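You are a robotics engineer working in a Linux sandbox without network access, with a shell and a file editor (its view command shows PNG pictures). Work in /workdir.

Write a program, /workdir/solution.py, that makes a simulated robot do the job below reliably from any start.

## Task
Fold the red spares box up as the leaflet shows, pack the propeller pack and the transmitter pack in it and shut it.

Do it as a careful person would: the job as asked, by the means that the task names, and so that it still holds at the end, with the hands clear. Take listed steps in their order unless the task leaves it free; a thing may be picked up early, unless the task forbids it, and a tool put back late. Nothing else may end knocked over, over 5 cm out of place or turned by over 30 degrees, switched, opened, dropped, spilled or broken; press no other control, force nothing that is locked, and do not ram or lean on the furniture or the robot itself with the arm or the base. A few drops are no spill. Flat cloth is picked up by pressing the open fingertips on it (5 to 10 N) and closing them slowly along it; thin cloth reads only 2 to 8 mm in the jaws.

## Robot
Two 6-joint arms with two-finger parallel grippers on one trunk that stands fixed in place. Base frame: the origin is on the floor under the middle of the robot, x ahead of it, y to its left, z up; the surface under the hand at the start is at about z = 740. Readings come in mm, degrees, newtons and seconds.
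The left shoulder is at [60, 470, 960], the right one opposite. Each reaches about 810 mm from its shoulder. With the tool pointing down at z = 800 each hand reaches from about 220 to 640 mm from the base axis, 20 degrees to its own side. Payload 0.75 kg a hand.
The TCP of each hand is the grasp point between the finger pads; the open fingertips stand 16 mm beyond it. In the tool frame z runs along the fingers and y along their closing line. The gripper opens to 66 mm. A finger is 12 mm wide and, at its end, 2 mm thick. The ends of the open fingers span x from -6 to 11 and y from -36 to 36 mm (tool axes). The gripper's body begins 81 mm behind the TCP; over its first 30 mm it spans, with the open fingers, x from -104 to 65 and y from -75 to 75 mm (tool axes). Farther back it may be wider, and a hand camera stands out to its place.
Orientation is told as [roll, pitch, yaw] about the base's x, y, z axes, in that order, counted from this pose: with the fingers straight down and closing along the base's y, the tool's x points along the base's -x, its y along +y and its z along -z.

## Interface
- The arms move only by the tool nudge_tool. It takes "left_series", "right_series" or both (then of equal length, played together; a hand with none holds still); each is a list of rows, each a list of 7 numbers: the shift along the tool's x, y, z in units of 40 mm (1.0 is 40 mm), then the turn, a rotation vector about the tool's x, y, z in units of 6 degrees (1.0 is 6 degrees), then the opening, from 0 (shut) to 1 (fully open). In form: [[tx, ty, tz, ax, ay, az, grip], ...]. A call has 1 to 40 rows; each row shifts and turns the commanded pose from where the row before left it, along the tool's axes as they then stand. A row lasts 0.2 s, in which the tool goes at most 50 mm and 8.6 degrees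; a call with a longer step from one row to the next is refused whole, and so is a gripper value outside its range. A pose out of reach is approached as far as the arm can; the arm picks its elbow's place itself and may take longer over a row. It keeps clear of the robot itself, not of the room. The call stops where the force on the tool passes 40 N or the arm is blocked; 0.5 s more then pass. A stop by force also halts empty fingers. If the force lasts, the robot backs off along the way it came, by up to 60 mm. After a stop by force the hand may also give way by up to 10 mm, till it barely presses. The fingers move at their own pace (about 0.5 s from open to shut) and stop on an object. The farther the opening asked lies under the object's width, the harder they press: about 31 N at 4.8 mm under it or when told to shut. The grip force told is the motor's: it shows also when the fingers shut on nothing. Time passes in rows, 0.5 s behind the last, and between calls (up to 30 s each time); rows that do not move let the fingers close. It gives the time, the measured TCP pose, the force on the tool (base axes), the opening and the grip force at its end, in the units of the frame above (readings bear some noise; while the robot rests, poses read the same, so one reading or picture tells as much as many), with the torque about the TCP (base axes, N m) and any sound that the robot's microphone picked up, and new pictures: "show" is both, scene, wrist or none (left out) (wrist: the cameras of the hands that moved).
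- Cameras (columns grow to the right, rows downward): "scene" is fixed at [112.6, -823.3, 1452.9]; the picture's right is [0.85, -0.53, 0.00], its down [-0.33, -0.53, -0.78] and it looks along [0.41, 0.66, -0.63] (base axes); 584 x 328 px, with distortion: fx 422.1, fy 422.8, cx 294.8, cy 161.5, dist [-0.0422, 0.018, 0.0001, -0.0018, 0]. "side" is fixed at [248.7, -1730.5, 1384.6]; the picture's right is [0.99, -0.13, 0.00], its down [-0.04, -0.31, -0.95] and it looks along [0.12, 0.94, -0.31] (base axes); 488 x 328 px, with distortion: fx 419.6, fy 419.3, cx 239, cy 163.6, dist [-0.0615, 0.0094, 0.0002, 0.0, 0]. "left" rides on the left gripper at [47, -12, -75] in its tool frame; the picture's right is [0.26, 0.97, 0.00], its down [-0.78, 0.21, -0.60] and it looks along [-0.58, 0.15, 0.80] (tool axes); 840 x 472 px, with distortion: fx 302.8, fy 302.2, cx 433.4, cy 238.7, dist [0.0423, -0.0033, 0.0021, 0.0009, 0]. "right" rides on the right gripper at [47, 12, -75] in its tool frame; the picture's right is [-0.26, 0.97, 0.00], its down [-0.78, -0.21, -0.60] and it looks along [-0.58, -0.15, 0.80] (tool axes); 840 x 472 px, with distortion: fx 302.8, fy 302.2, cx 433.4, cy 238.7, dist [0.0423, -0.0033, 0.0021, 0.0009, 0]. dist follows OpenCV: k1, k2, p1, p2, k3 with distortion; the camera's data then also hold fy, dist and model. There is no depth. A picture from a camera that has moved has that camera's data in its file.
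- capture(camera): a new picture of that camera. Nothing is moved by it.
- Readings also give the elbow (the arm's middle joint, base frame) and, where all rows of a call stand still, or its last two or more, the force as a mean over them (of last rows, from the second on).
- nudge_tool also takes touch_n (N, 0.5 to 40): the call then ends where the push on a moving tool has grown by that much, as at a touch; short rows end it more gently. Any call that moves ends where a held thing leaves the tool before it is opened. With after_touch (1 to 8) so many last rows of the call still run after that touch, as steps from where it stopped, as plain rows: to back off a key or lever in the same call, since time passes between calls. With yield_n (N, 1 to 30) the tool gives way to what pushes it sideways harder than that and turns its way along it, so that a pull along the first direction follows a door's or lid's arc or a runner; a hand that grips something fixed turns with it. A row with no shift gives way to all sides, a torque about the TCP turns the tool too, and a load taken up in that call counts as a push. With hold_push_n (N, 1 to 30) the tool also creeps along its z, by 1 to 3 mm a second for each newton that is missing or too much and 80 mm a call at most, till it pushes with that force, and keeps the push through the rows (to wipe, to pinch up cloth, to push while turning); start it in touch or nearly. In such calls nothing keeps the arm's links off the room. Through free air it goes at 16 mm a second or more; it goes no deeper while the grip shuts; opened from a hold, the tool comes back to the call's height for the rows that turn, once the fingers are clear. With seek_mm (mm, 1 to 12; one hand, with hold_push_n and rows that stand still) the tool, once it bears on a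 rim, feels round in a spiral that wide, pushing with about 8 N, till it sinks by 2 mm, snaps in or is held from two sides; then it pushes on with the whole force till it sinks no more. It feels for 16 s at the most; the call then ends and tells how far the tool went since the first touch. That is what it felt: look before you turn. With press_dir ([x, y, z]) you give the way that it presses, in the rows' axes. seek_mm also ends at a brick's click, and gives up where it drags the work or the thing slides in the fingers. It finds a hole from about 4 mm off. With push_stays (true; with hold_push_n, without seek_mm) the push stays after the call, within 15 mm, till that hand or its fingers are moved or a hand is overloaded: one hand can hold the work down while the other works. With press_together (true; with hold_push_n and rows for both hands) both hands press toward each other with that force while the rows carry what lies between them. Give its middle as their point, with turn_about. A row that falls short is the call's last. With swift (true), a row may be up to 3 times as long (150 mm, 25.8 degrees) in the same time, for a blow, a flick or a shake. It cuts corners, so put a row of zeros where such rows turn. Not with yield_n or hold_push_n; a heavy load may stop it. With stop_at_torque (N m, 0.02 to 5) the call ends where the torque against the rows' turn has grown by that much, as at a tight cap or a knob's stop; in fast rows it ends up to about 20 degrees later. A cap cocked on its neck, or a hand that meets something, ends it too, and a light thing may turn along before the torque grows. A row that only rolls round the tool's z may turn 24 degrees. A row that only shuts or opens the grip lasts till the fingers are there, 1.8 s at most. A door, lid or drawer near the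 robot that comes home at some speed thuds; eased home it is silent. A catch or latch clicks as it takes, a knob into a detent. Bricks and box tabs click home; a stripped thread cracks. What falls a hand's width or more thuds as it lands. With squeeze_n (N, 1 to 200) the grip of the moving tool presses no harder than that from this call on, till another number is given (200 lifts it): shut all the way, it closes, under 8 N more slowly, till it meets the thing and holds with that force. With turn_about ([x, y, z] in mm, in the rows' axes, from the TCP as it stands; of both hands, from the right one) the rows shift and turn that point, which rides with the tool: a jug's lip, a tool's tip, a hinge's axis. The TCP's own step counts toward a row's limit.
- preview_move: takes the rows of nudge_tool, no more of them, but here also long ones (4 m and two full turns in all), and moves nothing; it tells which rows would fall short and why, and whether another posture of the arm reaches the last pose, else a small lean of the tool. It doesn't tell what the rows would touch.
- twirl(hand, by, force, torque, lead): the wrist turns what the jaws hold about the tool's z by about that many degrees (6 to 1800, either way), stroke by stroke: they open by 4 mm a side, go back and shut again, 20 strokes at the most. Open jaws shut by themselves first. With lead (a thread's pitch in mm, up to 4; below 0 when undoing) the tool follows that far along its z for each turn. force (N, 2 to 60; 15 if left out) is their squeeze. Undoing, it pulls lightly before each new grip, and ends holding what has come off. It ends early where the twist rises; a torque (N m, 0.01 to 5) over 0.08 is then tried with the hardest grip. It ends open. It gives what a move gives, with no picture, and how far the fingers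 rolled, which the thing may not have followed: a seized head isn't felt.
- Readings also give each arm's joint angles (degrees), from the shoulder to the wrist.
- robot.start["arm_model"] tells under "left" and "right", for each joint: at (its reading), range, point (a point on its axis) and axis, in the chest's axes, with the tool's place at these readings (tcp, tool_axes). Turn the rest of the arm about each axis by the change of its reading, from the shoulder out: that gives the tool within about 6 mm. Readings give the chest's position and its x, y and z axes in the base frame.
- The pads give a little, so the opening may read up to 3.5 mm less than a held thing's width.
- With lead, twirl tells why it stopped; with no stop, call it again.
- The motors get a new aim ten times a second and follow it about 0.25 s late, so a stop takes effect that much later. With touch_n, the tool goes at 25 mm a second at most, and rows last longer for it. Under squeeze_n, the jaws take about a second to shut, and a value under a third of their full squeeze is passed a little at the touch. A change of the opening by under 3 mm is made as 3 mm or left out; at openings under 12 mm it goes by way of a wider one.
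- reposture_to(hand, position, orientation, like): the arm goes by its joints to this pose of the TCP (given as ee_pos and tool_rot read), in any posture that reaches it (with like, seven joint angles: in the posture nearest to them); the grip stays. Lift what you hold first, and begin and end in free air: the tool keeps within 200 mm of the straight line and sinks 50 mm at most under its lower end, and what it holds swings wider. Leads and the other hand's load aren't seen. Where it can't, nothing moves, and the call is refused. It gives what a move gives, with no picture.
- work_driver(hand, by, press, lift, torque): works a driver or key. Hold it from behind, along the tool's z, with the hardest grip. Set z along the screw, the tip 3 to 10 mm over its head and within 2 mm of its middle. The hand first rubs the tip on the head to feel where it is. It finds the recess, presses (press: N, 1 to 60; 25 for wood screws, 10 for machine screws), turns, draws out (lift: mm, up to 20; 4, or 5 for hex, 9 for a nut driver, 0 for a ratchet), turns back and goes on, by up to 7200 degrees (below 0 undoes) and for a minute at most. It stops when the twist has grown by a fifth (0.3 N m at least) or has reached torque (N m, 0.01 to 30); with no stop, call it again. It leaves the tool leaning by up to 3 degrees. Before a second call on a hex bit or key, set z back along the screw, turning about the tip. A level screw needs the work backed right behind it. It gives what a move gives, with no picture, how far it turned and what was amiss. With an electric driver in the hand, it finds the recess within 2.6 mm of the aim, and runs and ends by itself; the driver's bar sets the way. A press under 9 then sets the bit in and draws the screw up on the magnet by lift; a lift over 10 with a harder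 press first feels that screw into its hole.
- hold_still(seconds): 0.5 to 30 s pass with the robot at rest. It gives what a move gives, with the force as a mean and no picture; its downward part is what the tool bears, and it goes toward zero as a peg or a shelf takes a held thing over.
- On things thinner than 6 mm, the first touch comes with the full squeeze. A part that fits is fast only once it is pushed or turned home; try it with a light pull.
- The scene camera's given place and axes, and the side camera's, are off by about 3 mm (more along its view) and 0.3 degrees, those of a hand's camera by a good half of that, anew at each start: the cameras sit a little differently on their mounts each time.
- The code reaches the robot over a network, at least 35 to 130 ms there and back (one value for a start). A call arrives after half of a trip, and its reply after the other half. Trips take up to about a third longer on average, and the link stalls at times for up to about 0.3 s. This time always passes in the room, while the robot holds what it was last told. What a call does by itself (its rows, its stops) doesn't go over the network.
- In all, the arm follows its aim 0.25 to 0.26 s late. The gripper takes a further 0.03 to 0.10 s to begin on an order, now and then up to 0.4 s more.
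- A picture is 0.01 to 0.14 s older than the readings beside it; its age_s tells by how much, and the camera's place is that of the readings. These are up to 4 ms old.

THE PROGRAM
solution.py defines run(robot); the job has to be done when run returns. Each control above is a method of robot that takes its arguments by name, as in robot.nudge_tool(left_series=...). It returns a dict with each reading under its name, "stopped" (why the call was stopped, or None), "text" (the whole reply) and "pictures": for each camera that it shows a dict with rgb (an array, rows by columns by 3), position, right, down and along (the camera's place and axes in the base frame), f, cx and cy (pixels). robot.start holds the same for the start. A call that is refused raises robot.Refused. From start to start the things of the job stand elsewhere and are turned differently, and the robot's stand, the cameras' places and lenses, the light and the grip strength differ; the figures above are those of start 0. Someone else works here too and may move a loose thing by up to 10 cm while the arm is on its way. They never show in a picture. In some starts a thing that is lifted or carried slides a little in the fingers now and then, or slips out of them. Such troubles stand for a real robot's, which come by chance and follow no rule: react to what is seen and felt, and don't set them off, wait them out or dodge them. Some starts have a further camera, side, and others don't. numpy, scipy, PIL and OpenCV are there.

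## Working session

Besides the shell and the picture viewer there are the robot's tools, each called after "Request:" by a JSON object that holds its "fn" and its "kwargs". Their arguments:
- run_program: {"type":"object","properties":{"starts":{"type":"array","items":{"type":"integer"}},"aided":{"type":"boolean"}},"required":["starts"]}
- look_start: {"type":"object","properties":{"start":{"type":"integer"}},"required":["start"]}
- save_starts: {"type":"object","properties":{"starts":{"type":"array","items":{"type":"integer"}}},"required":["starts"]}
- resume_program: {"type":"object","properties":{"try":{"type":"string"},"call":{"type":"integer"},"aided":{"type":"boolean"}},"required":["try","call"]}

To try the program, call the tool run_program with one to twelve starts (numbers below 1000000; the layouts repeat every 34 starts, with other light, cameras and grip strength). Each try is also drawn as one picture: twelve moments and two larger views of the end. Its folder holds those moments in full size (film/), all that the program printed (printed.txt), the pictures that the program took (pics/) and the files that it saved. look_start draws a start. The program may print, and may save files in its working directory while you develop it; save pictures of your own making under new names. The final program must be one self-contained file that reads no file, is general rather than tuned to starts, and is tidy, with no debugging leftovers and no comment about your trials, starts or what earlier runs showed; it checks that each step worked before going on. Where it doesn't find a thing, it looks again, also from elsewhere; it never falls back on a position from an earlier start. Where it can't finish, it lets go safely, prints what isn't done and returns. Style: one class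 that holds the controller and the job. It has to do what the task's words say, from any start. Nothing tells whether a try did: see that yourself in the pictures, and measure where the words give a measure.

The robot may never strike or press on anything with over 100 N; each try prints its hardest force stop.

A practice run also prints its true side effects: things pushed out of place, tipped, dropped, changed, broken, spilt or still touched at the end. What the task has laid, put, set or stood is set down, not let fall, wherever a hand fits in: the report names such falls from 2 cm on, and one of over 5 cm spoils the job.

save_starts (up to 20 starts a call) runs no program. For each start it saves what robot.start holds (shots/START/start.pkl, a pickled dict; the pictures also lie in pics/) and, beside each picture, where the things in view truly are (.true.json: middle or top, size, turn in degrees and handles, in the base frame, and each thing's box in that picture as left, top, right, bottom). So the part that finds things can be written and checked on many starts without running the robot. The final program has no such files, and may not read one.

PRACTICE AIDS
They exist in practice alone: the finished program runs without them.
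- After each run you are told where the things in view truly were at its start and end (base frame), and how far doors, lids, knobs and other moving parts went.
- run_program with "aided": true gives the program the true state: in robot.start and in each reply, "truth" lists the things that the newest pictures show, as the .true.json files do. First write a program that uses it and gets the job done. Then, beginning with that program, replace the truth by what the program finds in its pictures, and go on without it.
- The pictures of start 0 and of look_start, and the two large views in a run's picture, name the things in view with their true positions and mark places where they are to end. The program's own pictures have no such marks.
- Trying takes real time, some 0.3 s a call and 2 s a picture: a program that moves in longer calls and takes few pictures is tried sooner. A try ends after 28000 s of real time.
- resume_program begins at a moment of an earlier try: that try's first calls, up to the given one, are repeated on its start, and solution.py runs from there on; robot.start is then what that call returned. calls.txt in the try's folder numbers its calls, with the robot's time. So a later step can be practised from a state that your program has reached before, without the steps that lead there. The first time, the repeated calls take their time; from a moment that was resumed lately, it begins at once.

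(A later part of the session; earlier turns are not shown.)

View /workdir/view/a.png

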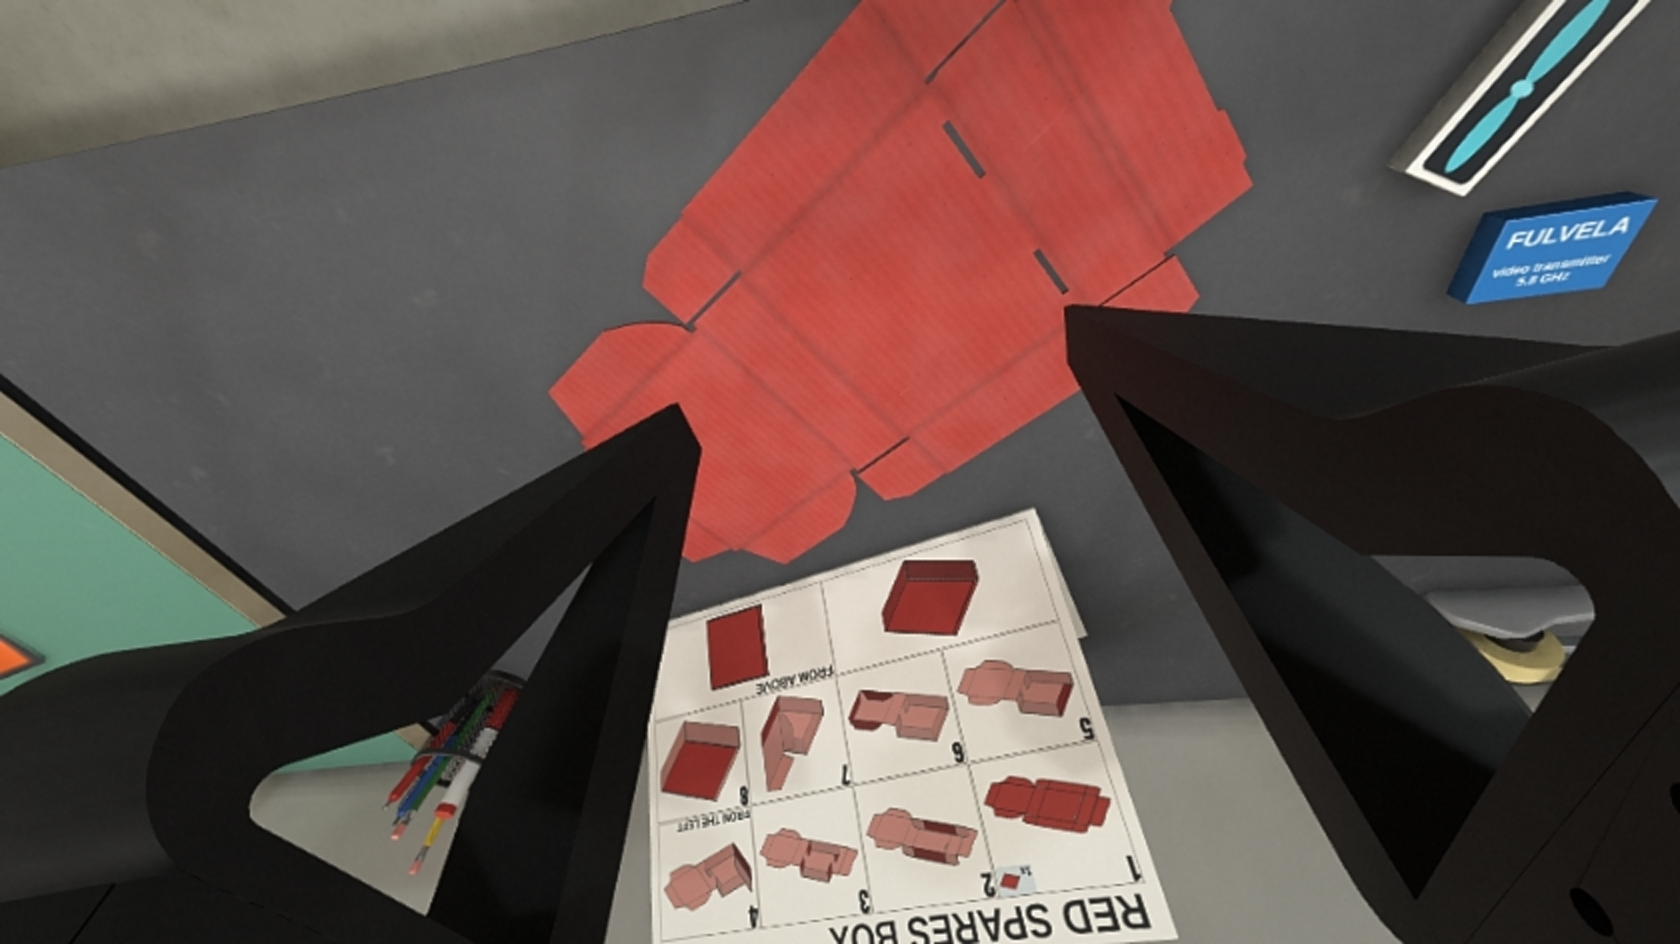

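View /workdir/view/b.png

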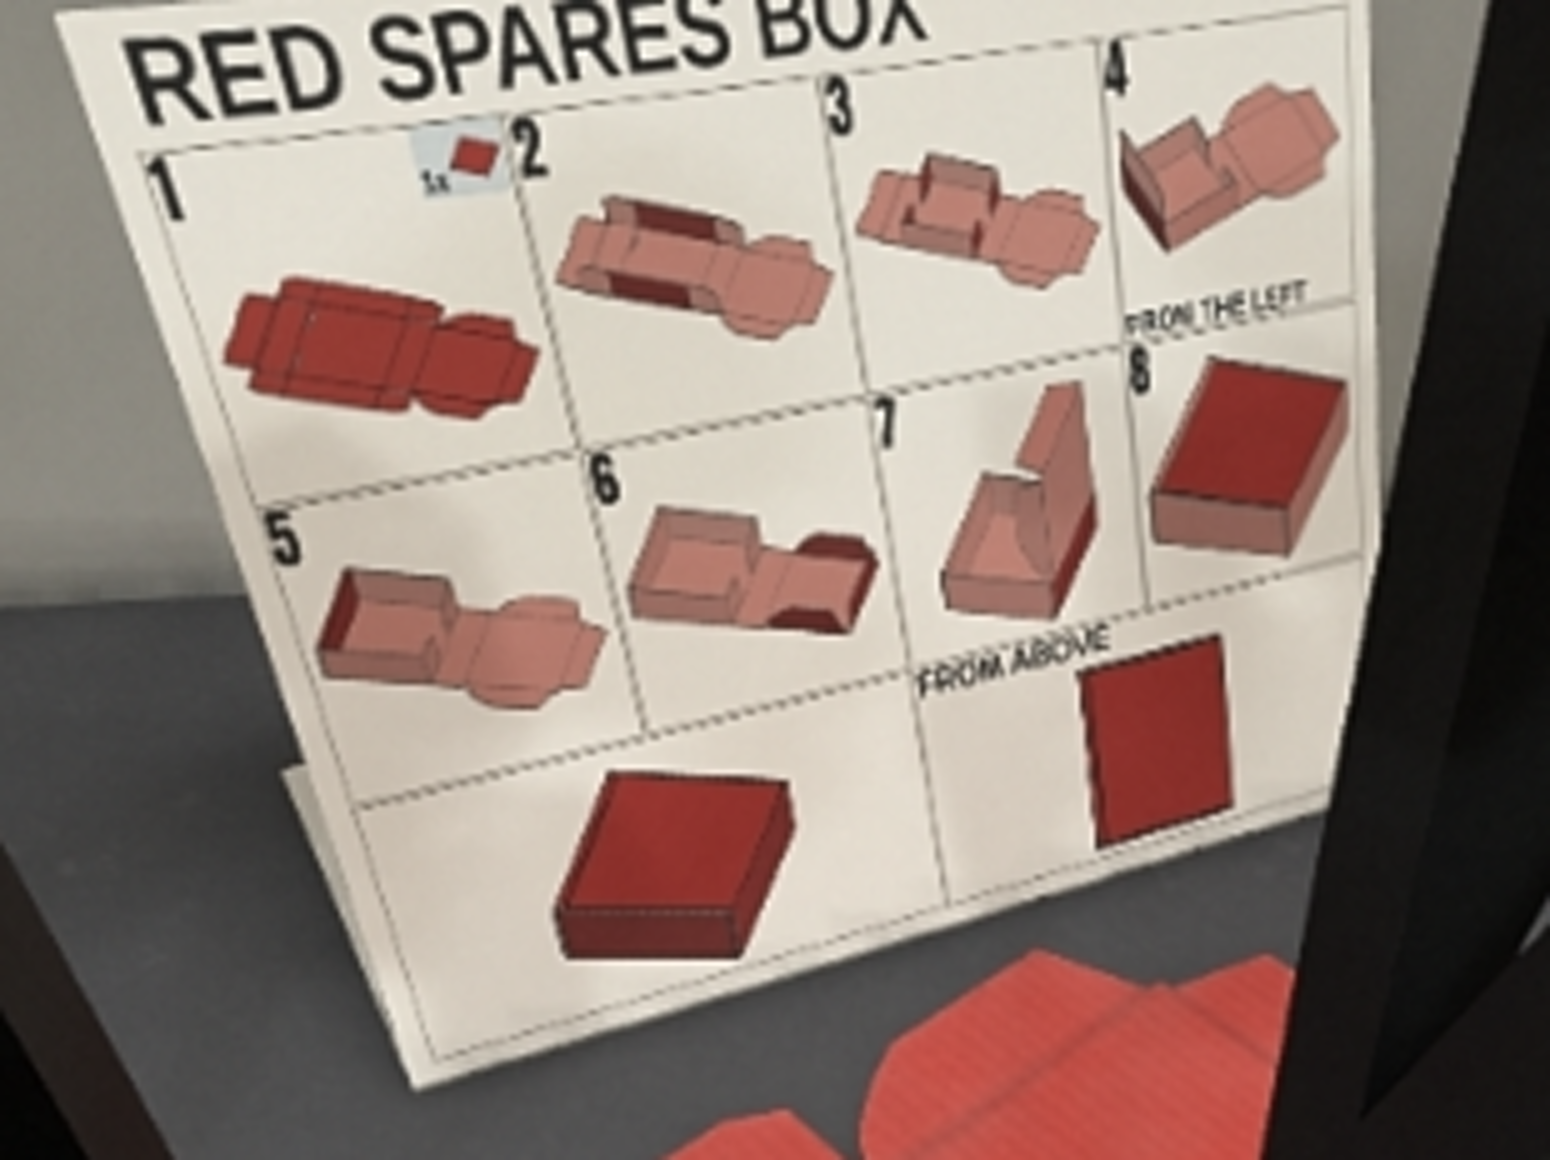

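View /workdir/view/m0.png

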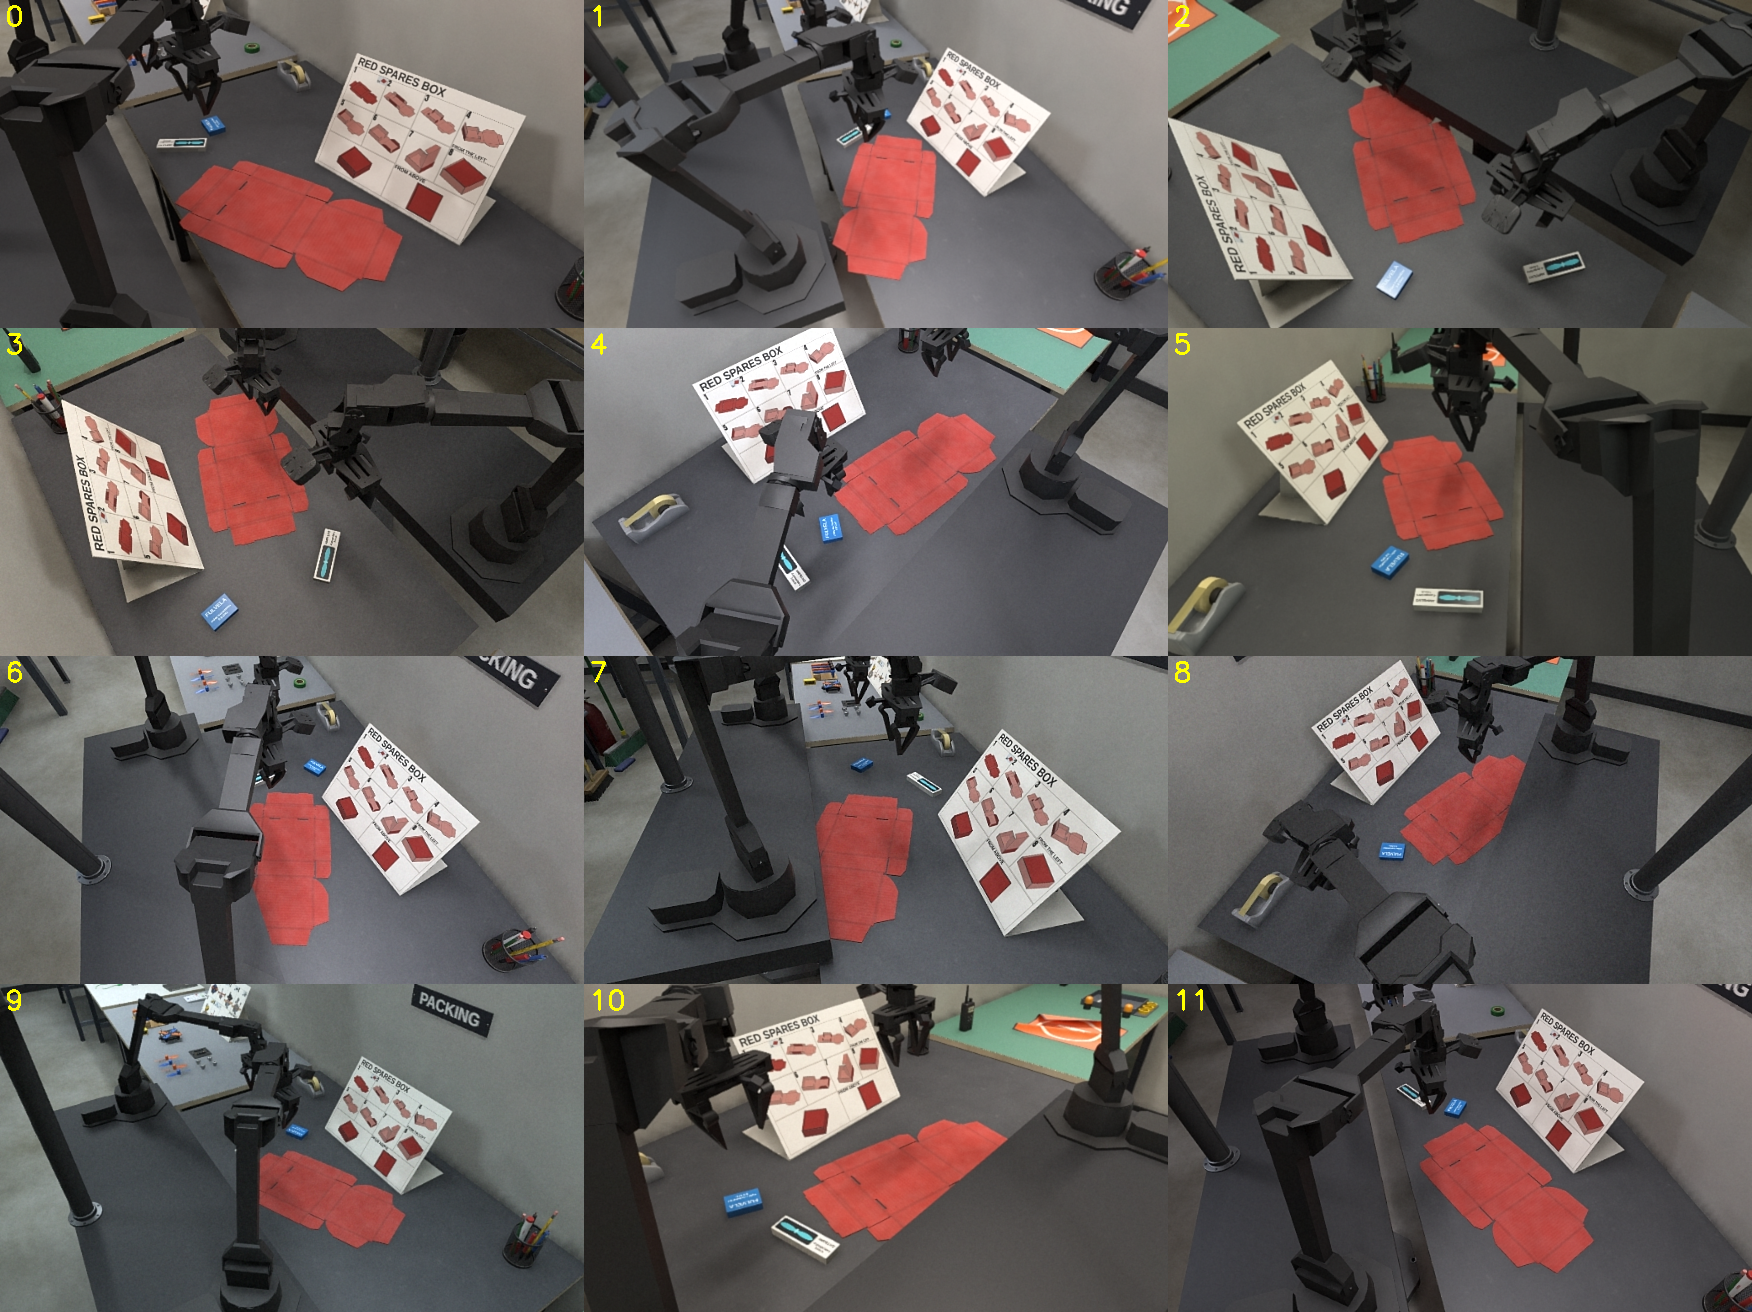

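```bash
cd /workdir; python3 -c "
import json,pickle,glob,numpy as np
for i in range(34):
    T={}
    for f in glob.glob(f'shots/{i}/pics/*.true.json'):
        for t in json.load(open(f))['things']: T[t['name']]=t
    d=pickle.load(open(f'shots/{i}/start.pkl','rb'))
    b=T.get('red spares box'); p=T.get('propeller pack'); q=T.get('transmitter pack')
    g=lambda t:(t['centre'],t['size'],t['yaw']) if t else None
    print(i,g(b),g(p),g(q), d['arm_model']['left']['point'][1], d['chest position'],list(d['pictures']), d['pictures']['scene']['position'])
names=set()
for i in range(34):
    for f in glob.glob(f'shots/{i}/pics/*.true.json'):
        for t in json.load(open(f))['things']: names.add(t['name'])
print(names)
"
```

```text
0 ([416.0, -175.0, 741.0], [173.0, 163.0, 3.0], -149.0) ([345.0, 149.0, 749.0], [134.0, 40.0, 18.0], 150.0) ([458.0, 193.0, 749.0], [70.0, 50.0, 18.0], 88.0) [60.0, 470.0, 0.0] [0.0, -0.0, 959.9] ['scene', 'right', 'left', 'side'] [ 112.6 -823.3 1452.9]
1 ([435.0, -259.0, 741.0], [173.0, 163.0, 3.0], 149.0) ([382.0, -32.0, 749.0], [134.0, 40.0, 18.0], 23.0) ([521.0, 53.0, 749.0], [70.0, 50.0, 18.0], 95.0) [60.0, 470.0, 0.0] [0.0, -0.0, 960.3] ['scene', 'right', 'left', 'side'] [ 167.5 -828.2 1489.3]
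2 ([337.0, -56.0, 741.0], [173.0, 163.0, 3.0], 145.0) ([344.0, 374.0, 749.0], [134.0, 40.0, 18.0], -38.0) ([581.0, 108.0, 749.0], [70.0, 50.0, 18.0], -172.0) [60.0, 470.0, 0.0] [0.1, -0.0, 960.0] ['scene', 'right', 'left', 'side'] [ 732.7  418.8 1673.8]
3 ([403.0, -62.0, 741.0], [173.0, 163.0, 3.0], 159.0) ([376.0, 247.0, 749.0], [134.0, 40.0, 18.0], -141.0) ([662.0, 207.0, 749.0], [70.0, 50.0, 18.0], -172.0) [60.0, 470.0, 0.0] [0.1, 0.0, 960.0] ['scene', 'right', 'left', 'side'] [ 635.1  464.  1627.7]
4 ([373.0, -287.0, 741.0], [173.0, 163.0, 3.0], 172.0) ([405.0, 110.0, 749.0], [134.0, 40.0, 18.0], 171.0) ([403.0, -30.0, 749.0], [70.0, 50.0, 18.0], -34.0) [60.0, 470.0, 0.0] [0.2, -0.1, 959.9] ['scene', 'right', 'left', 'side'] [   5.9  221.  1588.5]
5 ([394.0, -178.0, 741.0], [173.0, 163.0, 3.0], -154.0) ([315.0, 162.0, 749.0], [134.0, 40.0, 18.0], 5.0) ([456.0, 80.0, 749.0], [70.0, 50.0, 18.0], 68.0) [60.0, 470.0, 0.0] [0.1, -0.2, 960.0] ['scene', 'right', 'left', 'side'] [ 219.3  624.2 1368. ]
6 ([334.0, -41.0, 741.0], [173.0, 163.0, 3.0], 156.0) ([364.0, 238.0, 749.0], [134.0, 40.0, 18.0], 10.0) ([541.0, 210.0, 749.0], [70.0, 50.0, 18.0], -61.0) [60.0, 470.0, 0.0] [0.1, 0.1, 960.0] ['scene', 'right', 'left', 'side'] [ 157.5 -545.6 1581. ]
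7 ([299.0, -236.0, 741.0], [173.0, 163.0, 3.0], 158.0) ([549.0, -39.0, 749.0], [134.0, 40.0, 18.0], 113.0) ([370.0, 136.0, 749.0], [70.0, 50.0, 18.0], 38.0) [60.0, 470.0, 0.0] [0.1, -0.1, 960.0] ['scene', 'right', 'left', 'side'] [ 188.3 -946.5 1372.1]
8 ([327.0, -109.0, 741.0], [173.0, 163.0, 3.0], 155.0) ([317.0, 254.0, 749.0], [134.0, 40.0, 18.0], 31.0) ([465.0, 102.0, 749.0], [70.0, 50.0, 18.0], 18.0) [60.0, 470.0, 0.0] [-0.1, -0.0, 960.0] ['scene', 'right', 'left', 'side'] [  98.5  478.  1599.3]
9 ([406.0, -132.0, 741.0], [173.0, 163.0, 3.0], -155.0) ([360.0, 151.0, 749.0], [134.0, 40.0, 18.0], 33.0) ([543.0, 118.0, 749.0], [70.0, 50.0, 18.0], 115.0) [60.0, 470.0, 0.0] [0.1, -0.0, 959.9] ['scene', 'right', 'left', 'side'] [-130.6 -962.3 1686.9]
10 ([341.0, -106.0, 741.0], [173.0, 163.0, 3.0], 168.0) ([345.0, 148.0, 749.0], [134.0, 40.0, 18.0], -171.0) ([516.0, 170.0, 749.0], [70.0, 50.0, 18.0], 66.0) [60.0, 470.0, 0.0] [-0.1, -0.2, 959.9] ['scene', 'right', 'left', 'side'] [-123.8  455.4 1333.3]
11 ([455.0, -167.0, 741.0], [173.0, 163.0, 3.0], -159.0) ([332.0, 204.0, 749.0], [134.0, 40.0, 18.0], -63.0) ([450.0, 106.0, 749.0], [70.0, 50.0, 18.0], 51.0) [60.0, 470.0, 0.0] [0.0, -0.1, 960.1] ['scene', 'right', 'left', 'side'] [ 202.8 -794.5 1556.6]
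12 ([446.0, -74.0, 741.0], [173.0, 163.0, 3.0], 172.0) ([309.0, 161.0, 749.0], [134.0, 40.0, 18.0], 103.0) ([410.0, 247.0, 749.0], [70.0, 50.0, 18.0], 24.0) [60.0, 470.0, 0.0] [0.1, 0.0, 959.8] ['scene', 'right', 'left', 'side'] [-130.3  448.2 1478.1]
13 ([464.0, 21.0, 741.0], [173.0, 163.0, 3.0], 179.0) ([343.0, 286.0, 749.0], [134.0, 40.0, 18.0], 35.0) ([496.0, 297.0, 749.0], [70.0, 50.0, 18.0], -170.0) [60.0, 470.0, 0.0] [-0.1, -0.1, 960.0] ['scene', 'right', 'left', 'side'] [ 159.3 -533.7 1528.8]
14 ([369.0, -49.0, 741.0], [173.0, 163.0, 3.0], -176.0) ([397.0, 247.0, 749.0], [134.0, 40.0, 18.0], 138.0) ([582.0, 200.0, 749.0], [70.0, 50.0, 18.0], 108.0) [60.0, 470.0, 0.0] [0.2, -0.0, 960.1] ['scene', 'right', 'left', 'side'] [ 174.  -707.6 1375.6]
15 ([329.0, -73.0, 741.0], [173.0, 163.0, 3.0], 144.0) ([356.0, 269.0, 749.0], [134.0, 40.0, 18.0], -176.0) ([537.0, 142.0, 749.0], [70.0, 50.0, 18.0], 128.0) [60.0, 470.0, 0.0] [-0.0, 0.0, 960.1] ['scene', 'right', 'left', 'side'] [ 631.7 -633.1 1461.4]
16 ([368.0, -221.0, 741.0], [173.0, 163.0, 3.0], 173.0) ([316.0, 164.0, 749.0], [134.0, 40.0, 18.0], 95.0) ([487.0, 165.0, 749.0], [70.0, 50.0, 18.0], 66.0) [60.0, 470.0, 0.0] [0.0, 0.1, 959.9] ['scene', 'right', 'left', 'side'] [ 391.8  518.4 1582. ]
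17 ([361.0, -15.0, 741.0], [173.0, 163.0, 3.0], 180.0) ([392.0, 272.0, 749.0], [134.0, 40.0, 18.0], -150.0) ([654.0, 157.0, 749.0], [70.0, 50.0, 18.0], 97.0) [60.0, 470.0, 0.0] [0.1, -0.1, 960.0] ['scene', 'right', 'left', 'side'] [ 132.7 -690.8 1350.7]
18 ([433.0, -203.0, 741.0], [173.0, 163.0, 3.0], -164.0) ([355.0, 113.0, 749.0], [134.0, 40.0, 18.0], -39.0) ([507.0, 98.0, 749.0], [70.0, 50.0, 18.0], -11.0) [60.0, 470.0, 0.0] [-0.0, -0.2, 959.9] ['scene', 'right', 'left', 'side'] [-386.9  309.7 1745.7]
19 ([275.0, -72.0, 741.0], [173.0, 163.0, 3.0], -167.0) ([358.0, 225.0, 749.0], [134.0, 40.0, 18.0], 77.0) ([497.0, 49.0, 749.0], [70.0, 50.0, 18.0], 176.0) [60.0, 470.0, 0.0] [-0.2, 0.1, 960.1] ['scene', 'right', 'left', 'side'] [   12.7 -1144.   1515. ]
20 ([283.0, -68.0, 741.0], [173.0, 163.0, 3.0], -172.0) ([446.0, 273.0, 749.0], [134.0, 40.0, 18.0], -82.0) ([305.0, 186.0, 749.0], [70.0, 50.0, 18.0], 75.0) [60.0, 470.0, 0.0] [0.0, 0.0, 959.9] ['scene', 'right', 'left', 'side'] [ 178.  -646.1 1510.2]
21 ([385.0, -5.0, 741.0], [173.0, 163.0, 3.0], 167.0) ([381.0, 248.0, 749.0], [134.0, 40.0, 18.0], 151.0) ([587.0, 132.0, 749.0], [70.0, 50.0, 18.0], -147.0) [60.0, 470.0, 0.0] [-0.1, 0.2, 959.9] ['scene', 'right', 'left', 'side'] [ 251.6 -787.4 1419.2]
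22 ([444.0, -284.0, 741.0], [173.0, 163.0, 3.0], 174.0) ([418.0, 110.0, 749.0], [134.0, 40.0, 18.0], -99.0) ([591.0, -23.0, 749.0], [70.0, 50.0, 18.0], -15.0) [60.0, 470.0, 0.0] [-0.0, 0.2, 960.1] ['scene', 'right', 'left', 'side'] [ 179.6 -836.2 1526.3]
23 ([364.0, -22.0, 741.0], [173.0, 163.0, 3.0], 162.0) ([317.0, 266.0, 749.0], [134.0, 40.0, 18.0], 91.0) ([484.0, 220.0, 749.0], [70.0, 50.0, 18.0], -110.0) [60.0, 470.0, 0.0] [-0.1, -0.1, 959.9] ['scene', 'right', 'left', 'side'] [-200.8  480.1 1355.9]
24 ([353.0, -25.0, 741.0], [173.0, 163.0, 3.0], 165.0) ([331.0, 219.0, 749.0], [134.0, 40.0, 18.0], 167.0) ([330.0, 345.0, 749.0], [70.0, 50.0, 18.0], 40.0) [60.0, 470.0, 0.0] [0.0, -0.1, 960.2] ['scene', 'right', 'left', 'side'] [ 146.6  793.9 1395.7]
25 ([434.0, -121.0, 741.0], [173.0, 163.0, 3.0], 157.0) ([466.0, 186.0, 749.0], [134.0, 40.0, 18.0], 133.0) ([644.0, 167.0, 749.0], [70.0, 50.0, 18.0], -36.0) [60.0, 470.0, 0.0] [-0.1, 0.0, 960.0] ['scene', 'right', 'left', 'side'] [ 173.6 -731.5 1443.9]
26 ([298.0, -176.0, 741.0], [173.0, 163.0, 3.0], 171.0) ([403.0, 114.0, 749.0], [134.0, 40.0, 18.0], 130.0) ([513.0, 53.0, 749.0], [70.0, 50.0, 18.0], -105.0) [60.0, 470.0, 0.0] [0.1, -0.1, 959.9] ['scene', 'right', 'left', 'side'] [-522.5 -973.2 1989. ]
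27 ([341.0, -60.0, 741.0], [173.0, 163.0, 3.0], -160.0) ([357.0, 230.0, 749.0], [134.0, 40.0, 18.0], 12.0) ([587.0, 234.0, 749.0], [70.0, 50.0, 18.0], 169.0) [60.0, 470.0, 0.0] [-0.1, 0.0, 959.9] ['scene', 'right', 'left', 'side'] [-135.1  479.  1367.1]
28 ([336.0, -156.0, 741.0], [173.0, 163.0, 3.0], -168.0) ([290.0, 180.0, 749.0], [134.0, 40.0, 18.0], 91.0) ([455.0, 88.0, 749.0], [70.0, 50.0, 18.0], 44.0) [60.0, 470.0, 0.0] [0.1, 0.1, 959.9] ['scene', 'right', 'left', 'side'] [ 179.  -892.7 1360.6]
29 ([332.0, -168.0, 741.0], [173.0, 163.0, 3.0], 166.0) ([534.0, 200.0, 749.0], [134.0, 40.0, 18.0], 149.0) ([401.0, 137.0, 749.0], [70.0, 50.0, 18.0], -176.0) [60.0, 470.0, 0.0] [0.0, 0.0, 960.0] ['scene', 'right', 'left', 'side'] [ 140.3  858.2 1629.4]
30 ([379.0, -126.0, 741.0], [173.0, 163.0, 3.0], -170.0) ([584.0, 45.0, 749.0], [134.0, 40.0, 18.0], -56.0) ([455.0, 199.0, 749.0], [70.0, 50.0, 18.0], -81.0) [60.0, 470.0, 0.0] [0.0, -0.2, 959.9] ['scene', 'right', 'left', 'side'] [   85.  -1054.7  1596.7]
31 ([445.0, -293.0, 741.0], [173.0, 163.0, 3.0], 15.0) ([379.0, 124.0, 749.0], [134.0, 40.0, 18.0], 32.0) ([559.0, 94.0, 749.0], [70.0, 50.0, 18.0], 149.0) [60.0, 470.0, 0.0] [0.1, 0.0, 960.0] ['scene', 'right', 'left', 'side'] [ 237.8 -906.2 1344.6]
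32 ([275.0, -46.0, 741.0], [173.0, 163.0, 3.0], 164.0) ([552.0, 103.0, 749.0], [134.0, 40.0, 18.0], 130.0) ([372.0, 228.0, 749.0], [70.0, 50.0, 18.0], -44.0) [60.0, 470.0, 0.0] [0.1, -0.2, 960.0] ['scene', 'right', 'left', 'side'] [  47.3  403.9 1601.7]
33 ([395.0, -134.0, 741.0], [173.0, 163.0, 3.0], 170.0) ([442.0, 208.0, 749.0], [134.0, 40.0, 18.0], -157.0) ([436.0, 107.0, 749.0], [70.0, 50.0, 18.0], 167.0) [60.0, 470.0, 0.0] [-0.1, -0.0, 960.1] ['scene', 'right', 'left', 'side'] [ -49.9 -725.6 1342.8]
{'propeller pack', 'red spares box right lid wing', 'red spares box lid', 'red spares box right side', 'red spares box back wall', 'red spares box left side', 'red spares box left lid wing', 'transmitter pack', 'leaflet', 'red spares box inner wall', 'red spares box', 'red spares box inside', 'red spares box front wall', 'red spares box left front ear', 'tape dispenser', 'red spares box wall top', 'red spares box left back ear', 'red spares box right back ear', 'red spares box right front ear', 'red spares box lid flap'}
```

View /workdir/view/m1.png

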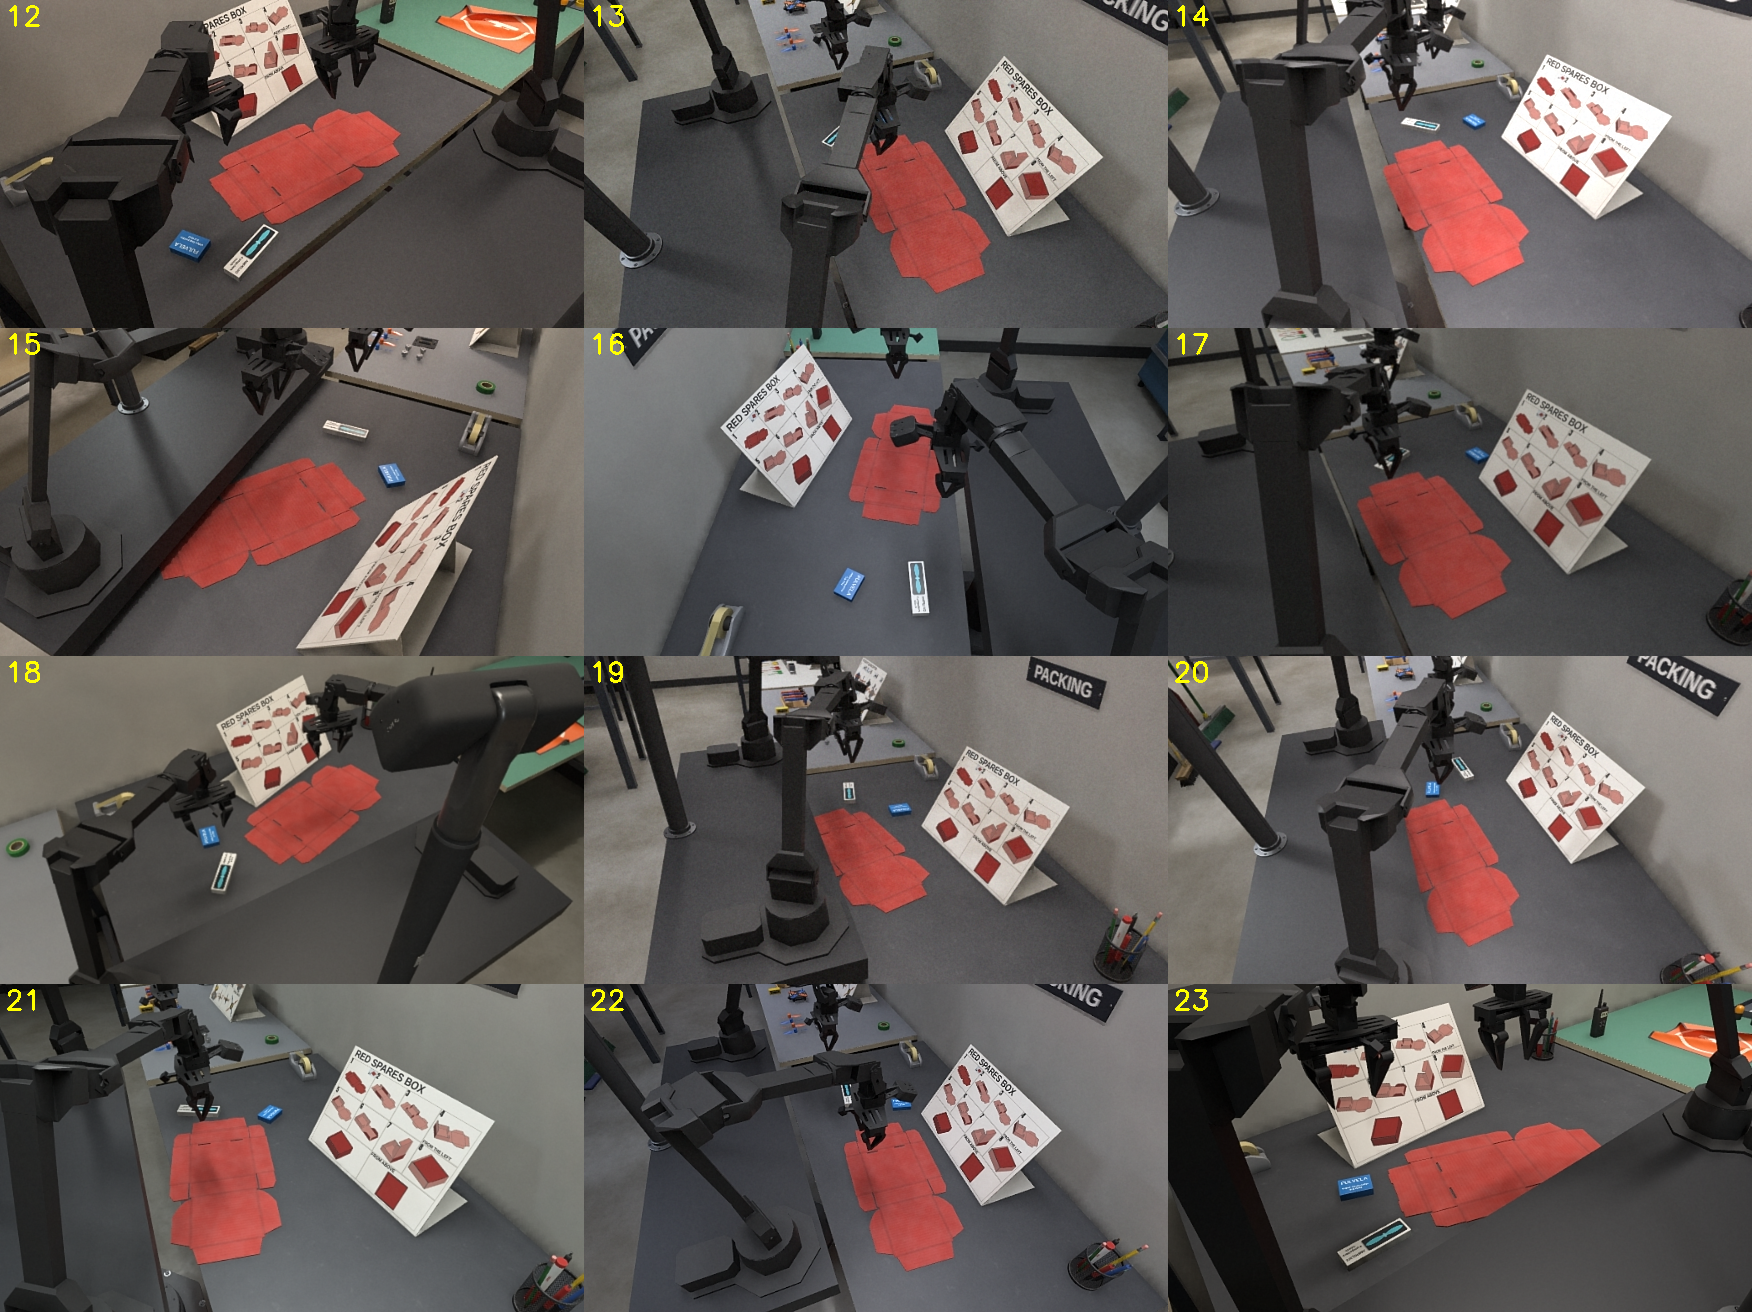

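View /workdir/view/m2.png

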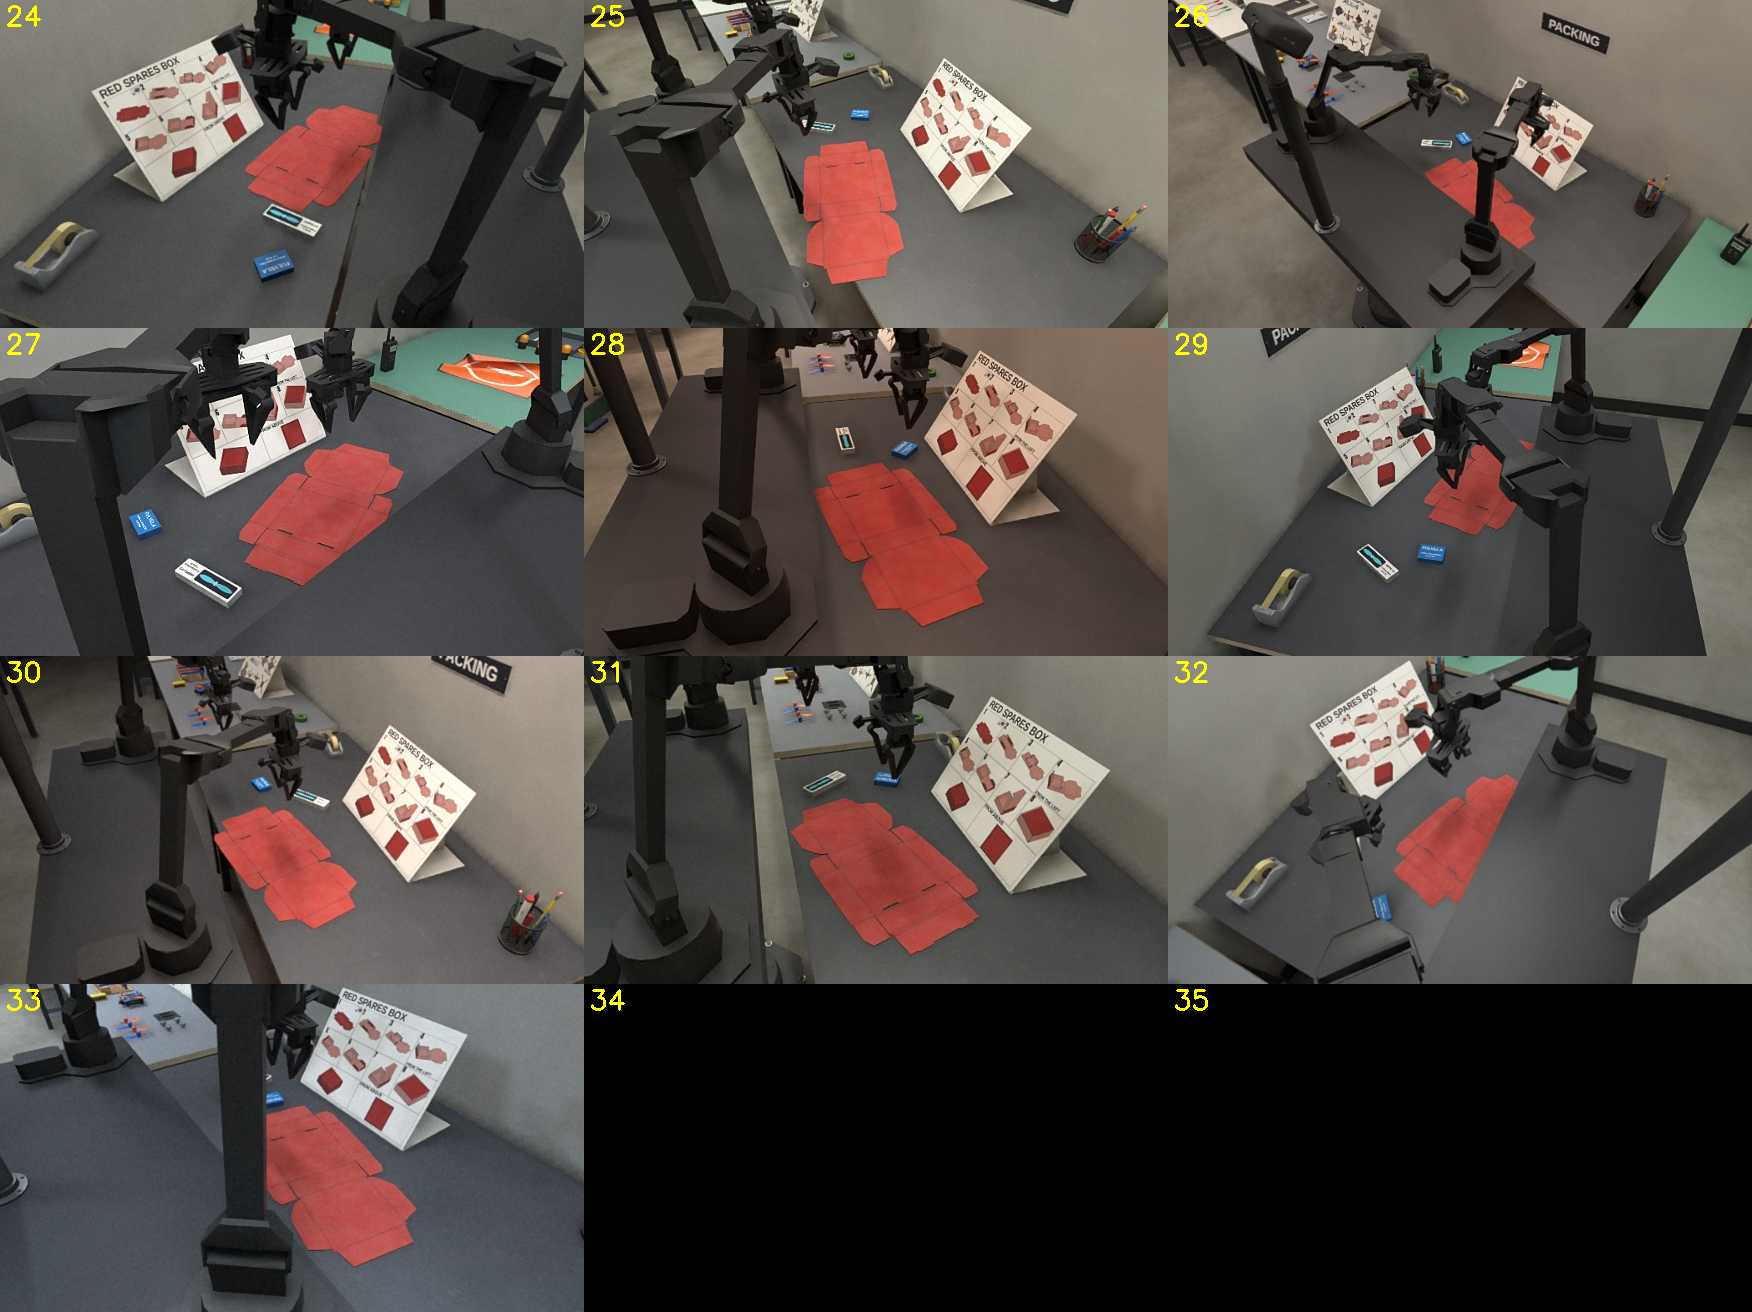

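```bash
cd /workdir; python3 -c "
import json,pickle,glob,numpy as np
acc={}
for i in range(34):
    T={}
    for f in glob.glob(f'shots/{i}/pics/*.true.json'):
        for t in json.load(open(f))['things']: T[t['name']]=t
    b=T['red spares box']
    # frame from parts
    bw=T.get('red spares box back wall') or T.get('red spares box front wall')
    ax=np.array(bw['axis']); 
    yaw=np.radians(b['yaw']); X=np.array([np.cos(yaw),np.sin(yaw),0]); Y=np.array([-np.sin(yaw),np.cos(yaw),0])
    if (np.array(T['red spares box lid']['centre'])-b['centre'])@Y<0: print(i,'flip'); X=-X;Y=-Y
    R=np.array([X,Y,[0,0,1]])
    for n,t in T.items():
        if 'pivot' in t:
            acc.setdefault(n,[]).append(np.r_[R@(np.array(t['centre'])-b['centre']),R@(np.array(t['pivot'])-b['centre']),R@np.array(t['axis']), R@(np.array(t['handles'][0])-b['centre']) if 'handles' in t else [0,0,0], t['shut_open']])
    l=T.get('leaflet')
    if l: print(i,'leaflet',l['centre'],l['size'],l['yaw'], 'rel', (R@(np.array(l['centre'])-b['centre'])).round())
    l=T.get('tape dispenser')
    if l: print(i,'tape',l['centre'],l['size'],l['yaw'])
np.set_printoptions(suppress=True,precision=1,linewidth=200)
for n,a in acc.items():
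    a=np.array(a); print(n[15:].ljust(18),len(a),a.mean(0), a.std(0).max().round(1))
"
```

```text
7 leaflet [630.0, -414.0, 873.0] [420.0, 193.0, 265.0] -91.0 rel [-374.   41.  132.]
8 tape [713.0, 360.0, 776.0] [150.0, 58.0, 72.0] -94.0
10 leaflet [672.0, -197.0, 873.0] [420.0, 193.0, 265.0] -88.0 rel [-343.   20.  132.]
26 leaflet [675.0, -232.0, 873.0] [420.0, 193.0, 265.0] -99.0 rel [-381.   -4.  132.]
29 leaflet [669.0, -238.0, 873.0] [420.0, 193.0, 265.0] -107.0 rel [-344.  -14.  132.]
right front ear    30 [ 111.9 -107.6    0.   112.7  -78.3    0.    -1.     0.     0.   107.6 -130.2    0.    90.     0. ] 0.8
right side         31 [112.2   0.    0.   86.5   0.    0.    0.   -1.    0.    0.    0.    0.   90.    0. ] 0.7
inner wall         34 [  -0.1 -164.6    0.     0.  -139.4    0.    -1.     0.     0.     0.  -181.7    0.    90.     0. ] 1.0
front wall         33 [  -0.1 -107.2    0.    -0.   -81.6    0.    -1.    -0.     0.     0.     0.     0.    90.     0. ] 0.7
wall top           34 [  -0.1 -136.2    0.     0.  -132.5    0.    -1.     0.     0.     0.     0.     0.    90.     0. ] 0.8
right back ear     30 [112.  106.8   0.  112.7  78.2   0.    1.   -0.    0.  107.8 128.7   0.   90.    0. ] 0.8
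left front ear     27 [-112.  -107.4    0.  -112.7  -78.2    0.    -1.    -0.     0.  -101.8 -130.1    0.    90.     0. ] 0.8
back wall          34 [ -0.  107.3   0.    0.1  81.6   0.    1.   -0.    0.    0.    0.    0.   90.    0. ] 0.5
left side          34 [-112.1    0.1    0.   -86.4    0.     0.     0.     1.     0.     0.     0.     0.    90.     0. ] 0.6
left back ear      34 [-111.9  106.8    0.  -112.7   78.2    0.     1.    -0.     0.  -101.7  128.9    0.    90.     0. ] 0.6
right lid wing     24 [101.8 212.5   0.   82.1 209.4   0.    0.   -1.    0.  117.  224.3   0.   90.    0. ] 0.9
lid                34 [  0.  209.2   0.    0.2 132.6   0.    1.   -0.    0.    0.    0.    0.   90.    0. ] 0.9
left lid wing      18 [-101.6  212.6    0.   -81.9  209.6    0.     0.     1.     0.  -117.   224.5    0.    90.     0. ] 1.0
lid flap           6 [  0.1 306.6   0.    0.2 285.6   0.    1.   -0.    0.    0.4 320.5   0.   90.    0. ] 1.7
```

```bash
cd /workdir; which gcc g++ cc; python3 -m pip list 2>/dev/null | head -30; cat > solution.py <<'EOF'
import numpy as np, os, sys, time
from scipy.spatial.transform import Rotation as Rot
R0=np.diag([-1.,1,-1])
def rot_of(rpy): return Rot.from_euler('xyz',rpy,degrees=True).as_matrix()@R0
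def run(robot):
    print(os.getcwd(), os.listdir('.'), os.path.exists('/workdir/shots'), sys.path, [a for a in dir(robot) if not a.startswith('_')])
    s=robot.start
    print(s.keys())
    def show(r,tag):
        print(tag,r['t'],r['stopped'],r['right_ee_pos'],r['right_tool_rot'],r['right_contact_force'],r['right_finger_gap'],r['left_ee_pos'],r['left_tool_rot'])
    show(s,'start')
    r=robot.nudge_tool(right_series=[[0,0,0,0,0,0,1]]); show(r,'zero'); print(r['text']); print(r.keys())
    for i in range(3):
        r=robot.nudge_tool(right_series=[[0,0,0,0,0,0,1]]*3); show(r,'zero')
    for i in range(3):
        r=robot.nudge_tool(right_series=[[0,0,0.5,0,0,0,1]]*2); show(r,'down40')
    for i in range(3):
        r=robot.nudge_tool(right_series=[[0,0,0,0,0,0,1]]*3); show(r,'zero')
    for i in range(6):
        r=robot.nudge_tool(right_series=[[0,0,-0.05,0,0,0,1]]); show(r,'up2')
    for i in range(6):
        r=robot.nudge_tool(right_series=[[-0.05,0,0,0,0,0,1]]); show(r,'fw2')
    for i in range(6):
        r=robot.nudge_tool(right_series=[[0,0.05,0,0,0,0,1]]); show(r,'l2')
    for i in range(6):
        r=robot.nudge_tool(right_series=[[0,-0.05,0,0,0,0,1]]); show(r,'r2')
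    r=robot.nudge_tool(right_series=[[0,0,0,0,0,0,0]],show='both'); show(r,'shut'); print(r['text']); print(r.get('truth'))
    p=robot.preview_move(right_series=[[0,0,2,0,0,0,0],[-20,0,0,0,0,0,0]]); print(p)
    r=robot.nudge_tool(right_series=[[0,0,0,0,-1,0,1]]*5,show='wrist'); show(r,'pitch')
    r=robot.capture(camera='left'); print(r.keys(), r['text'])
EOF
```

```text
which: no gcc in (/usr/local/sbin:/usr/local/bin:/usr/sbin:/usr/bin:/sbin:/bin)
which: no g++ in (/usr/local/sbin:/usr/local/bin:/usr/sbin:/usr/bin:/sbin:/bin)
which: no cc in (/usr/local/sbin:/usr/local/bin:/usr/sbin:/usr/bin:/sbin:/bin)
```

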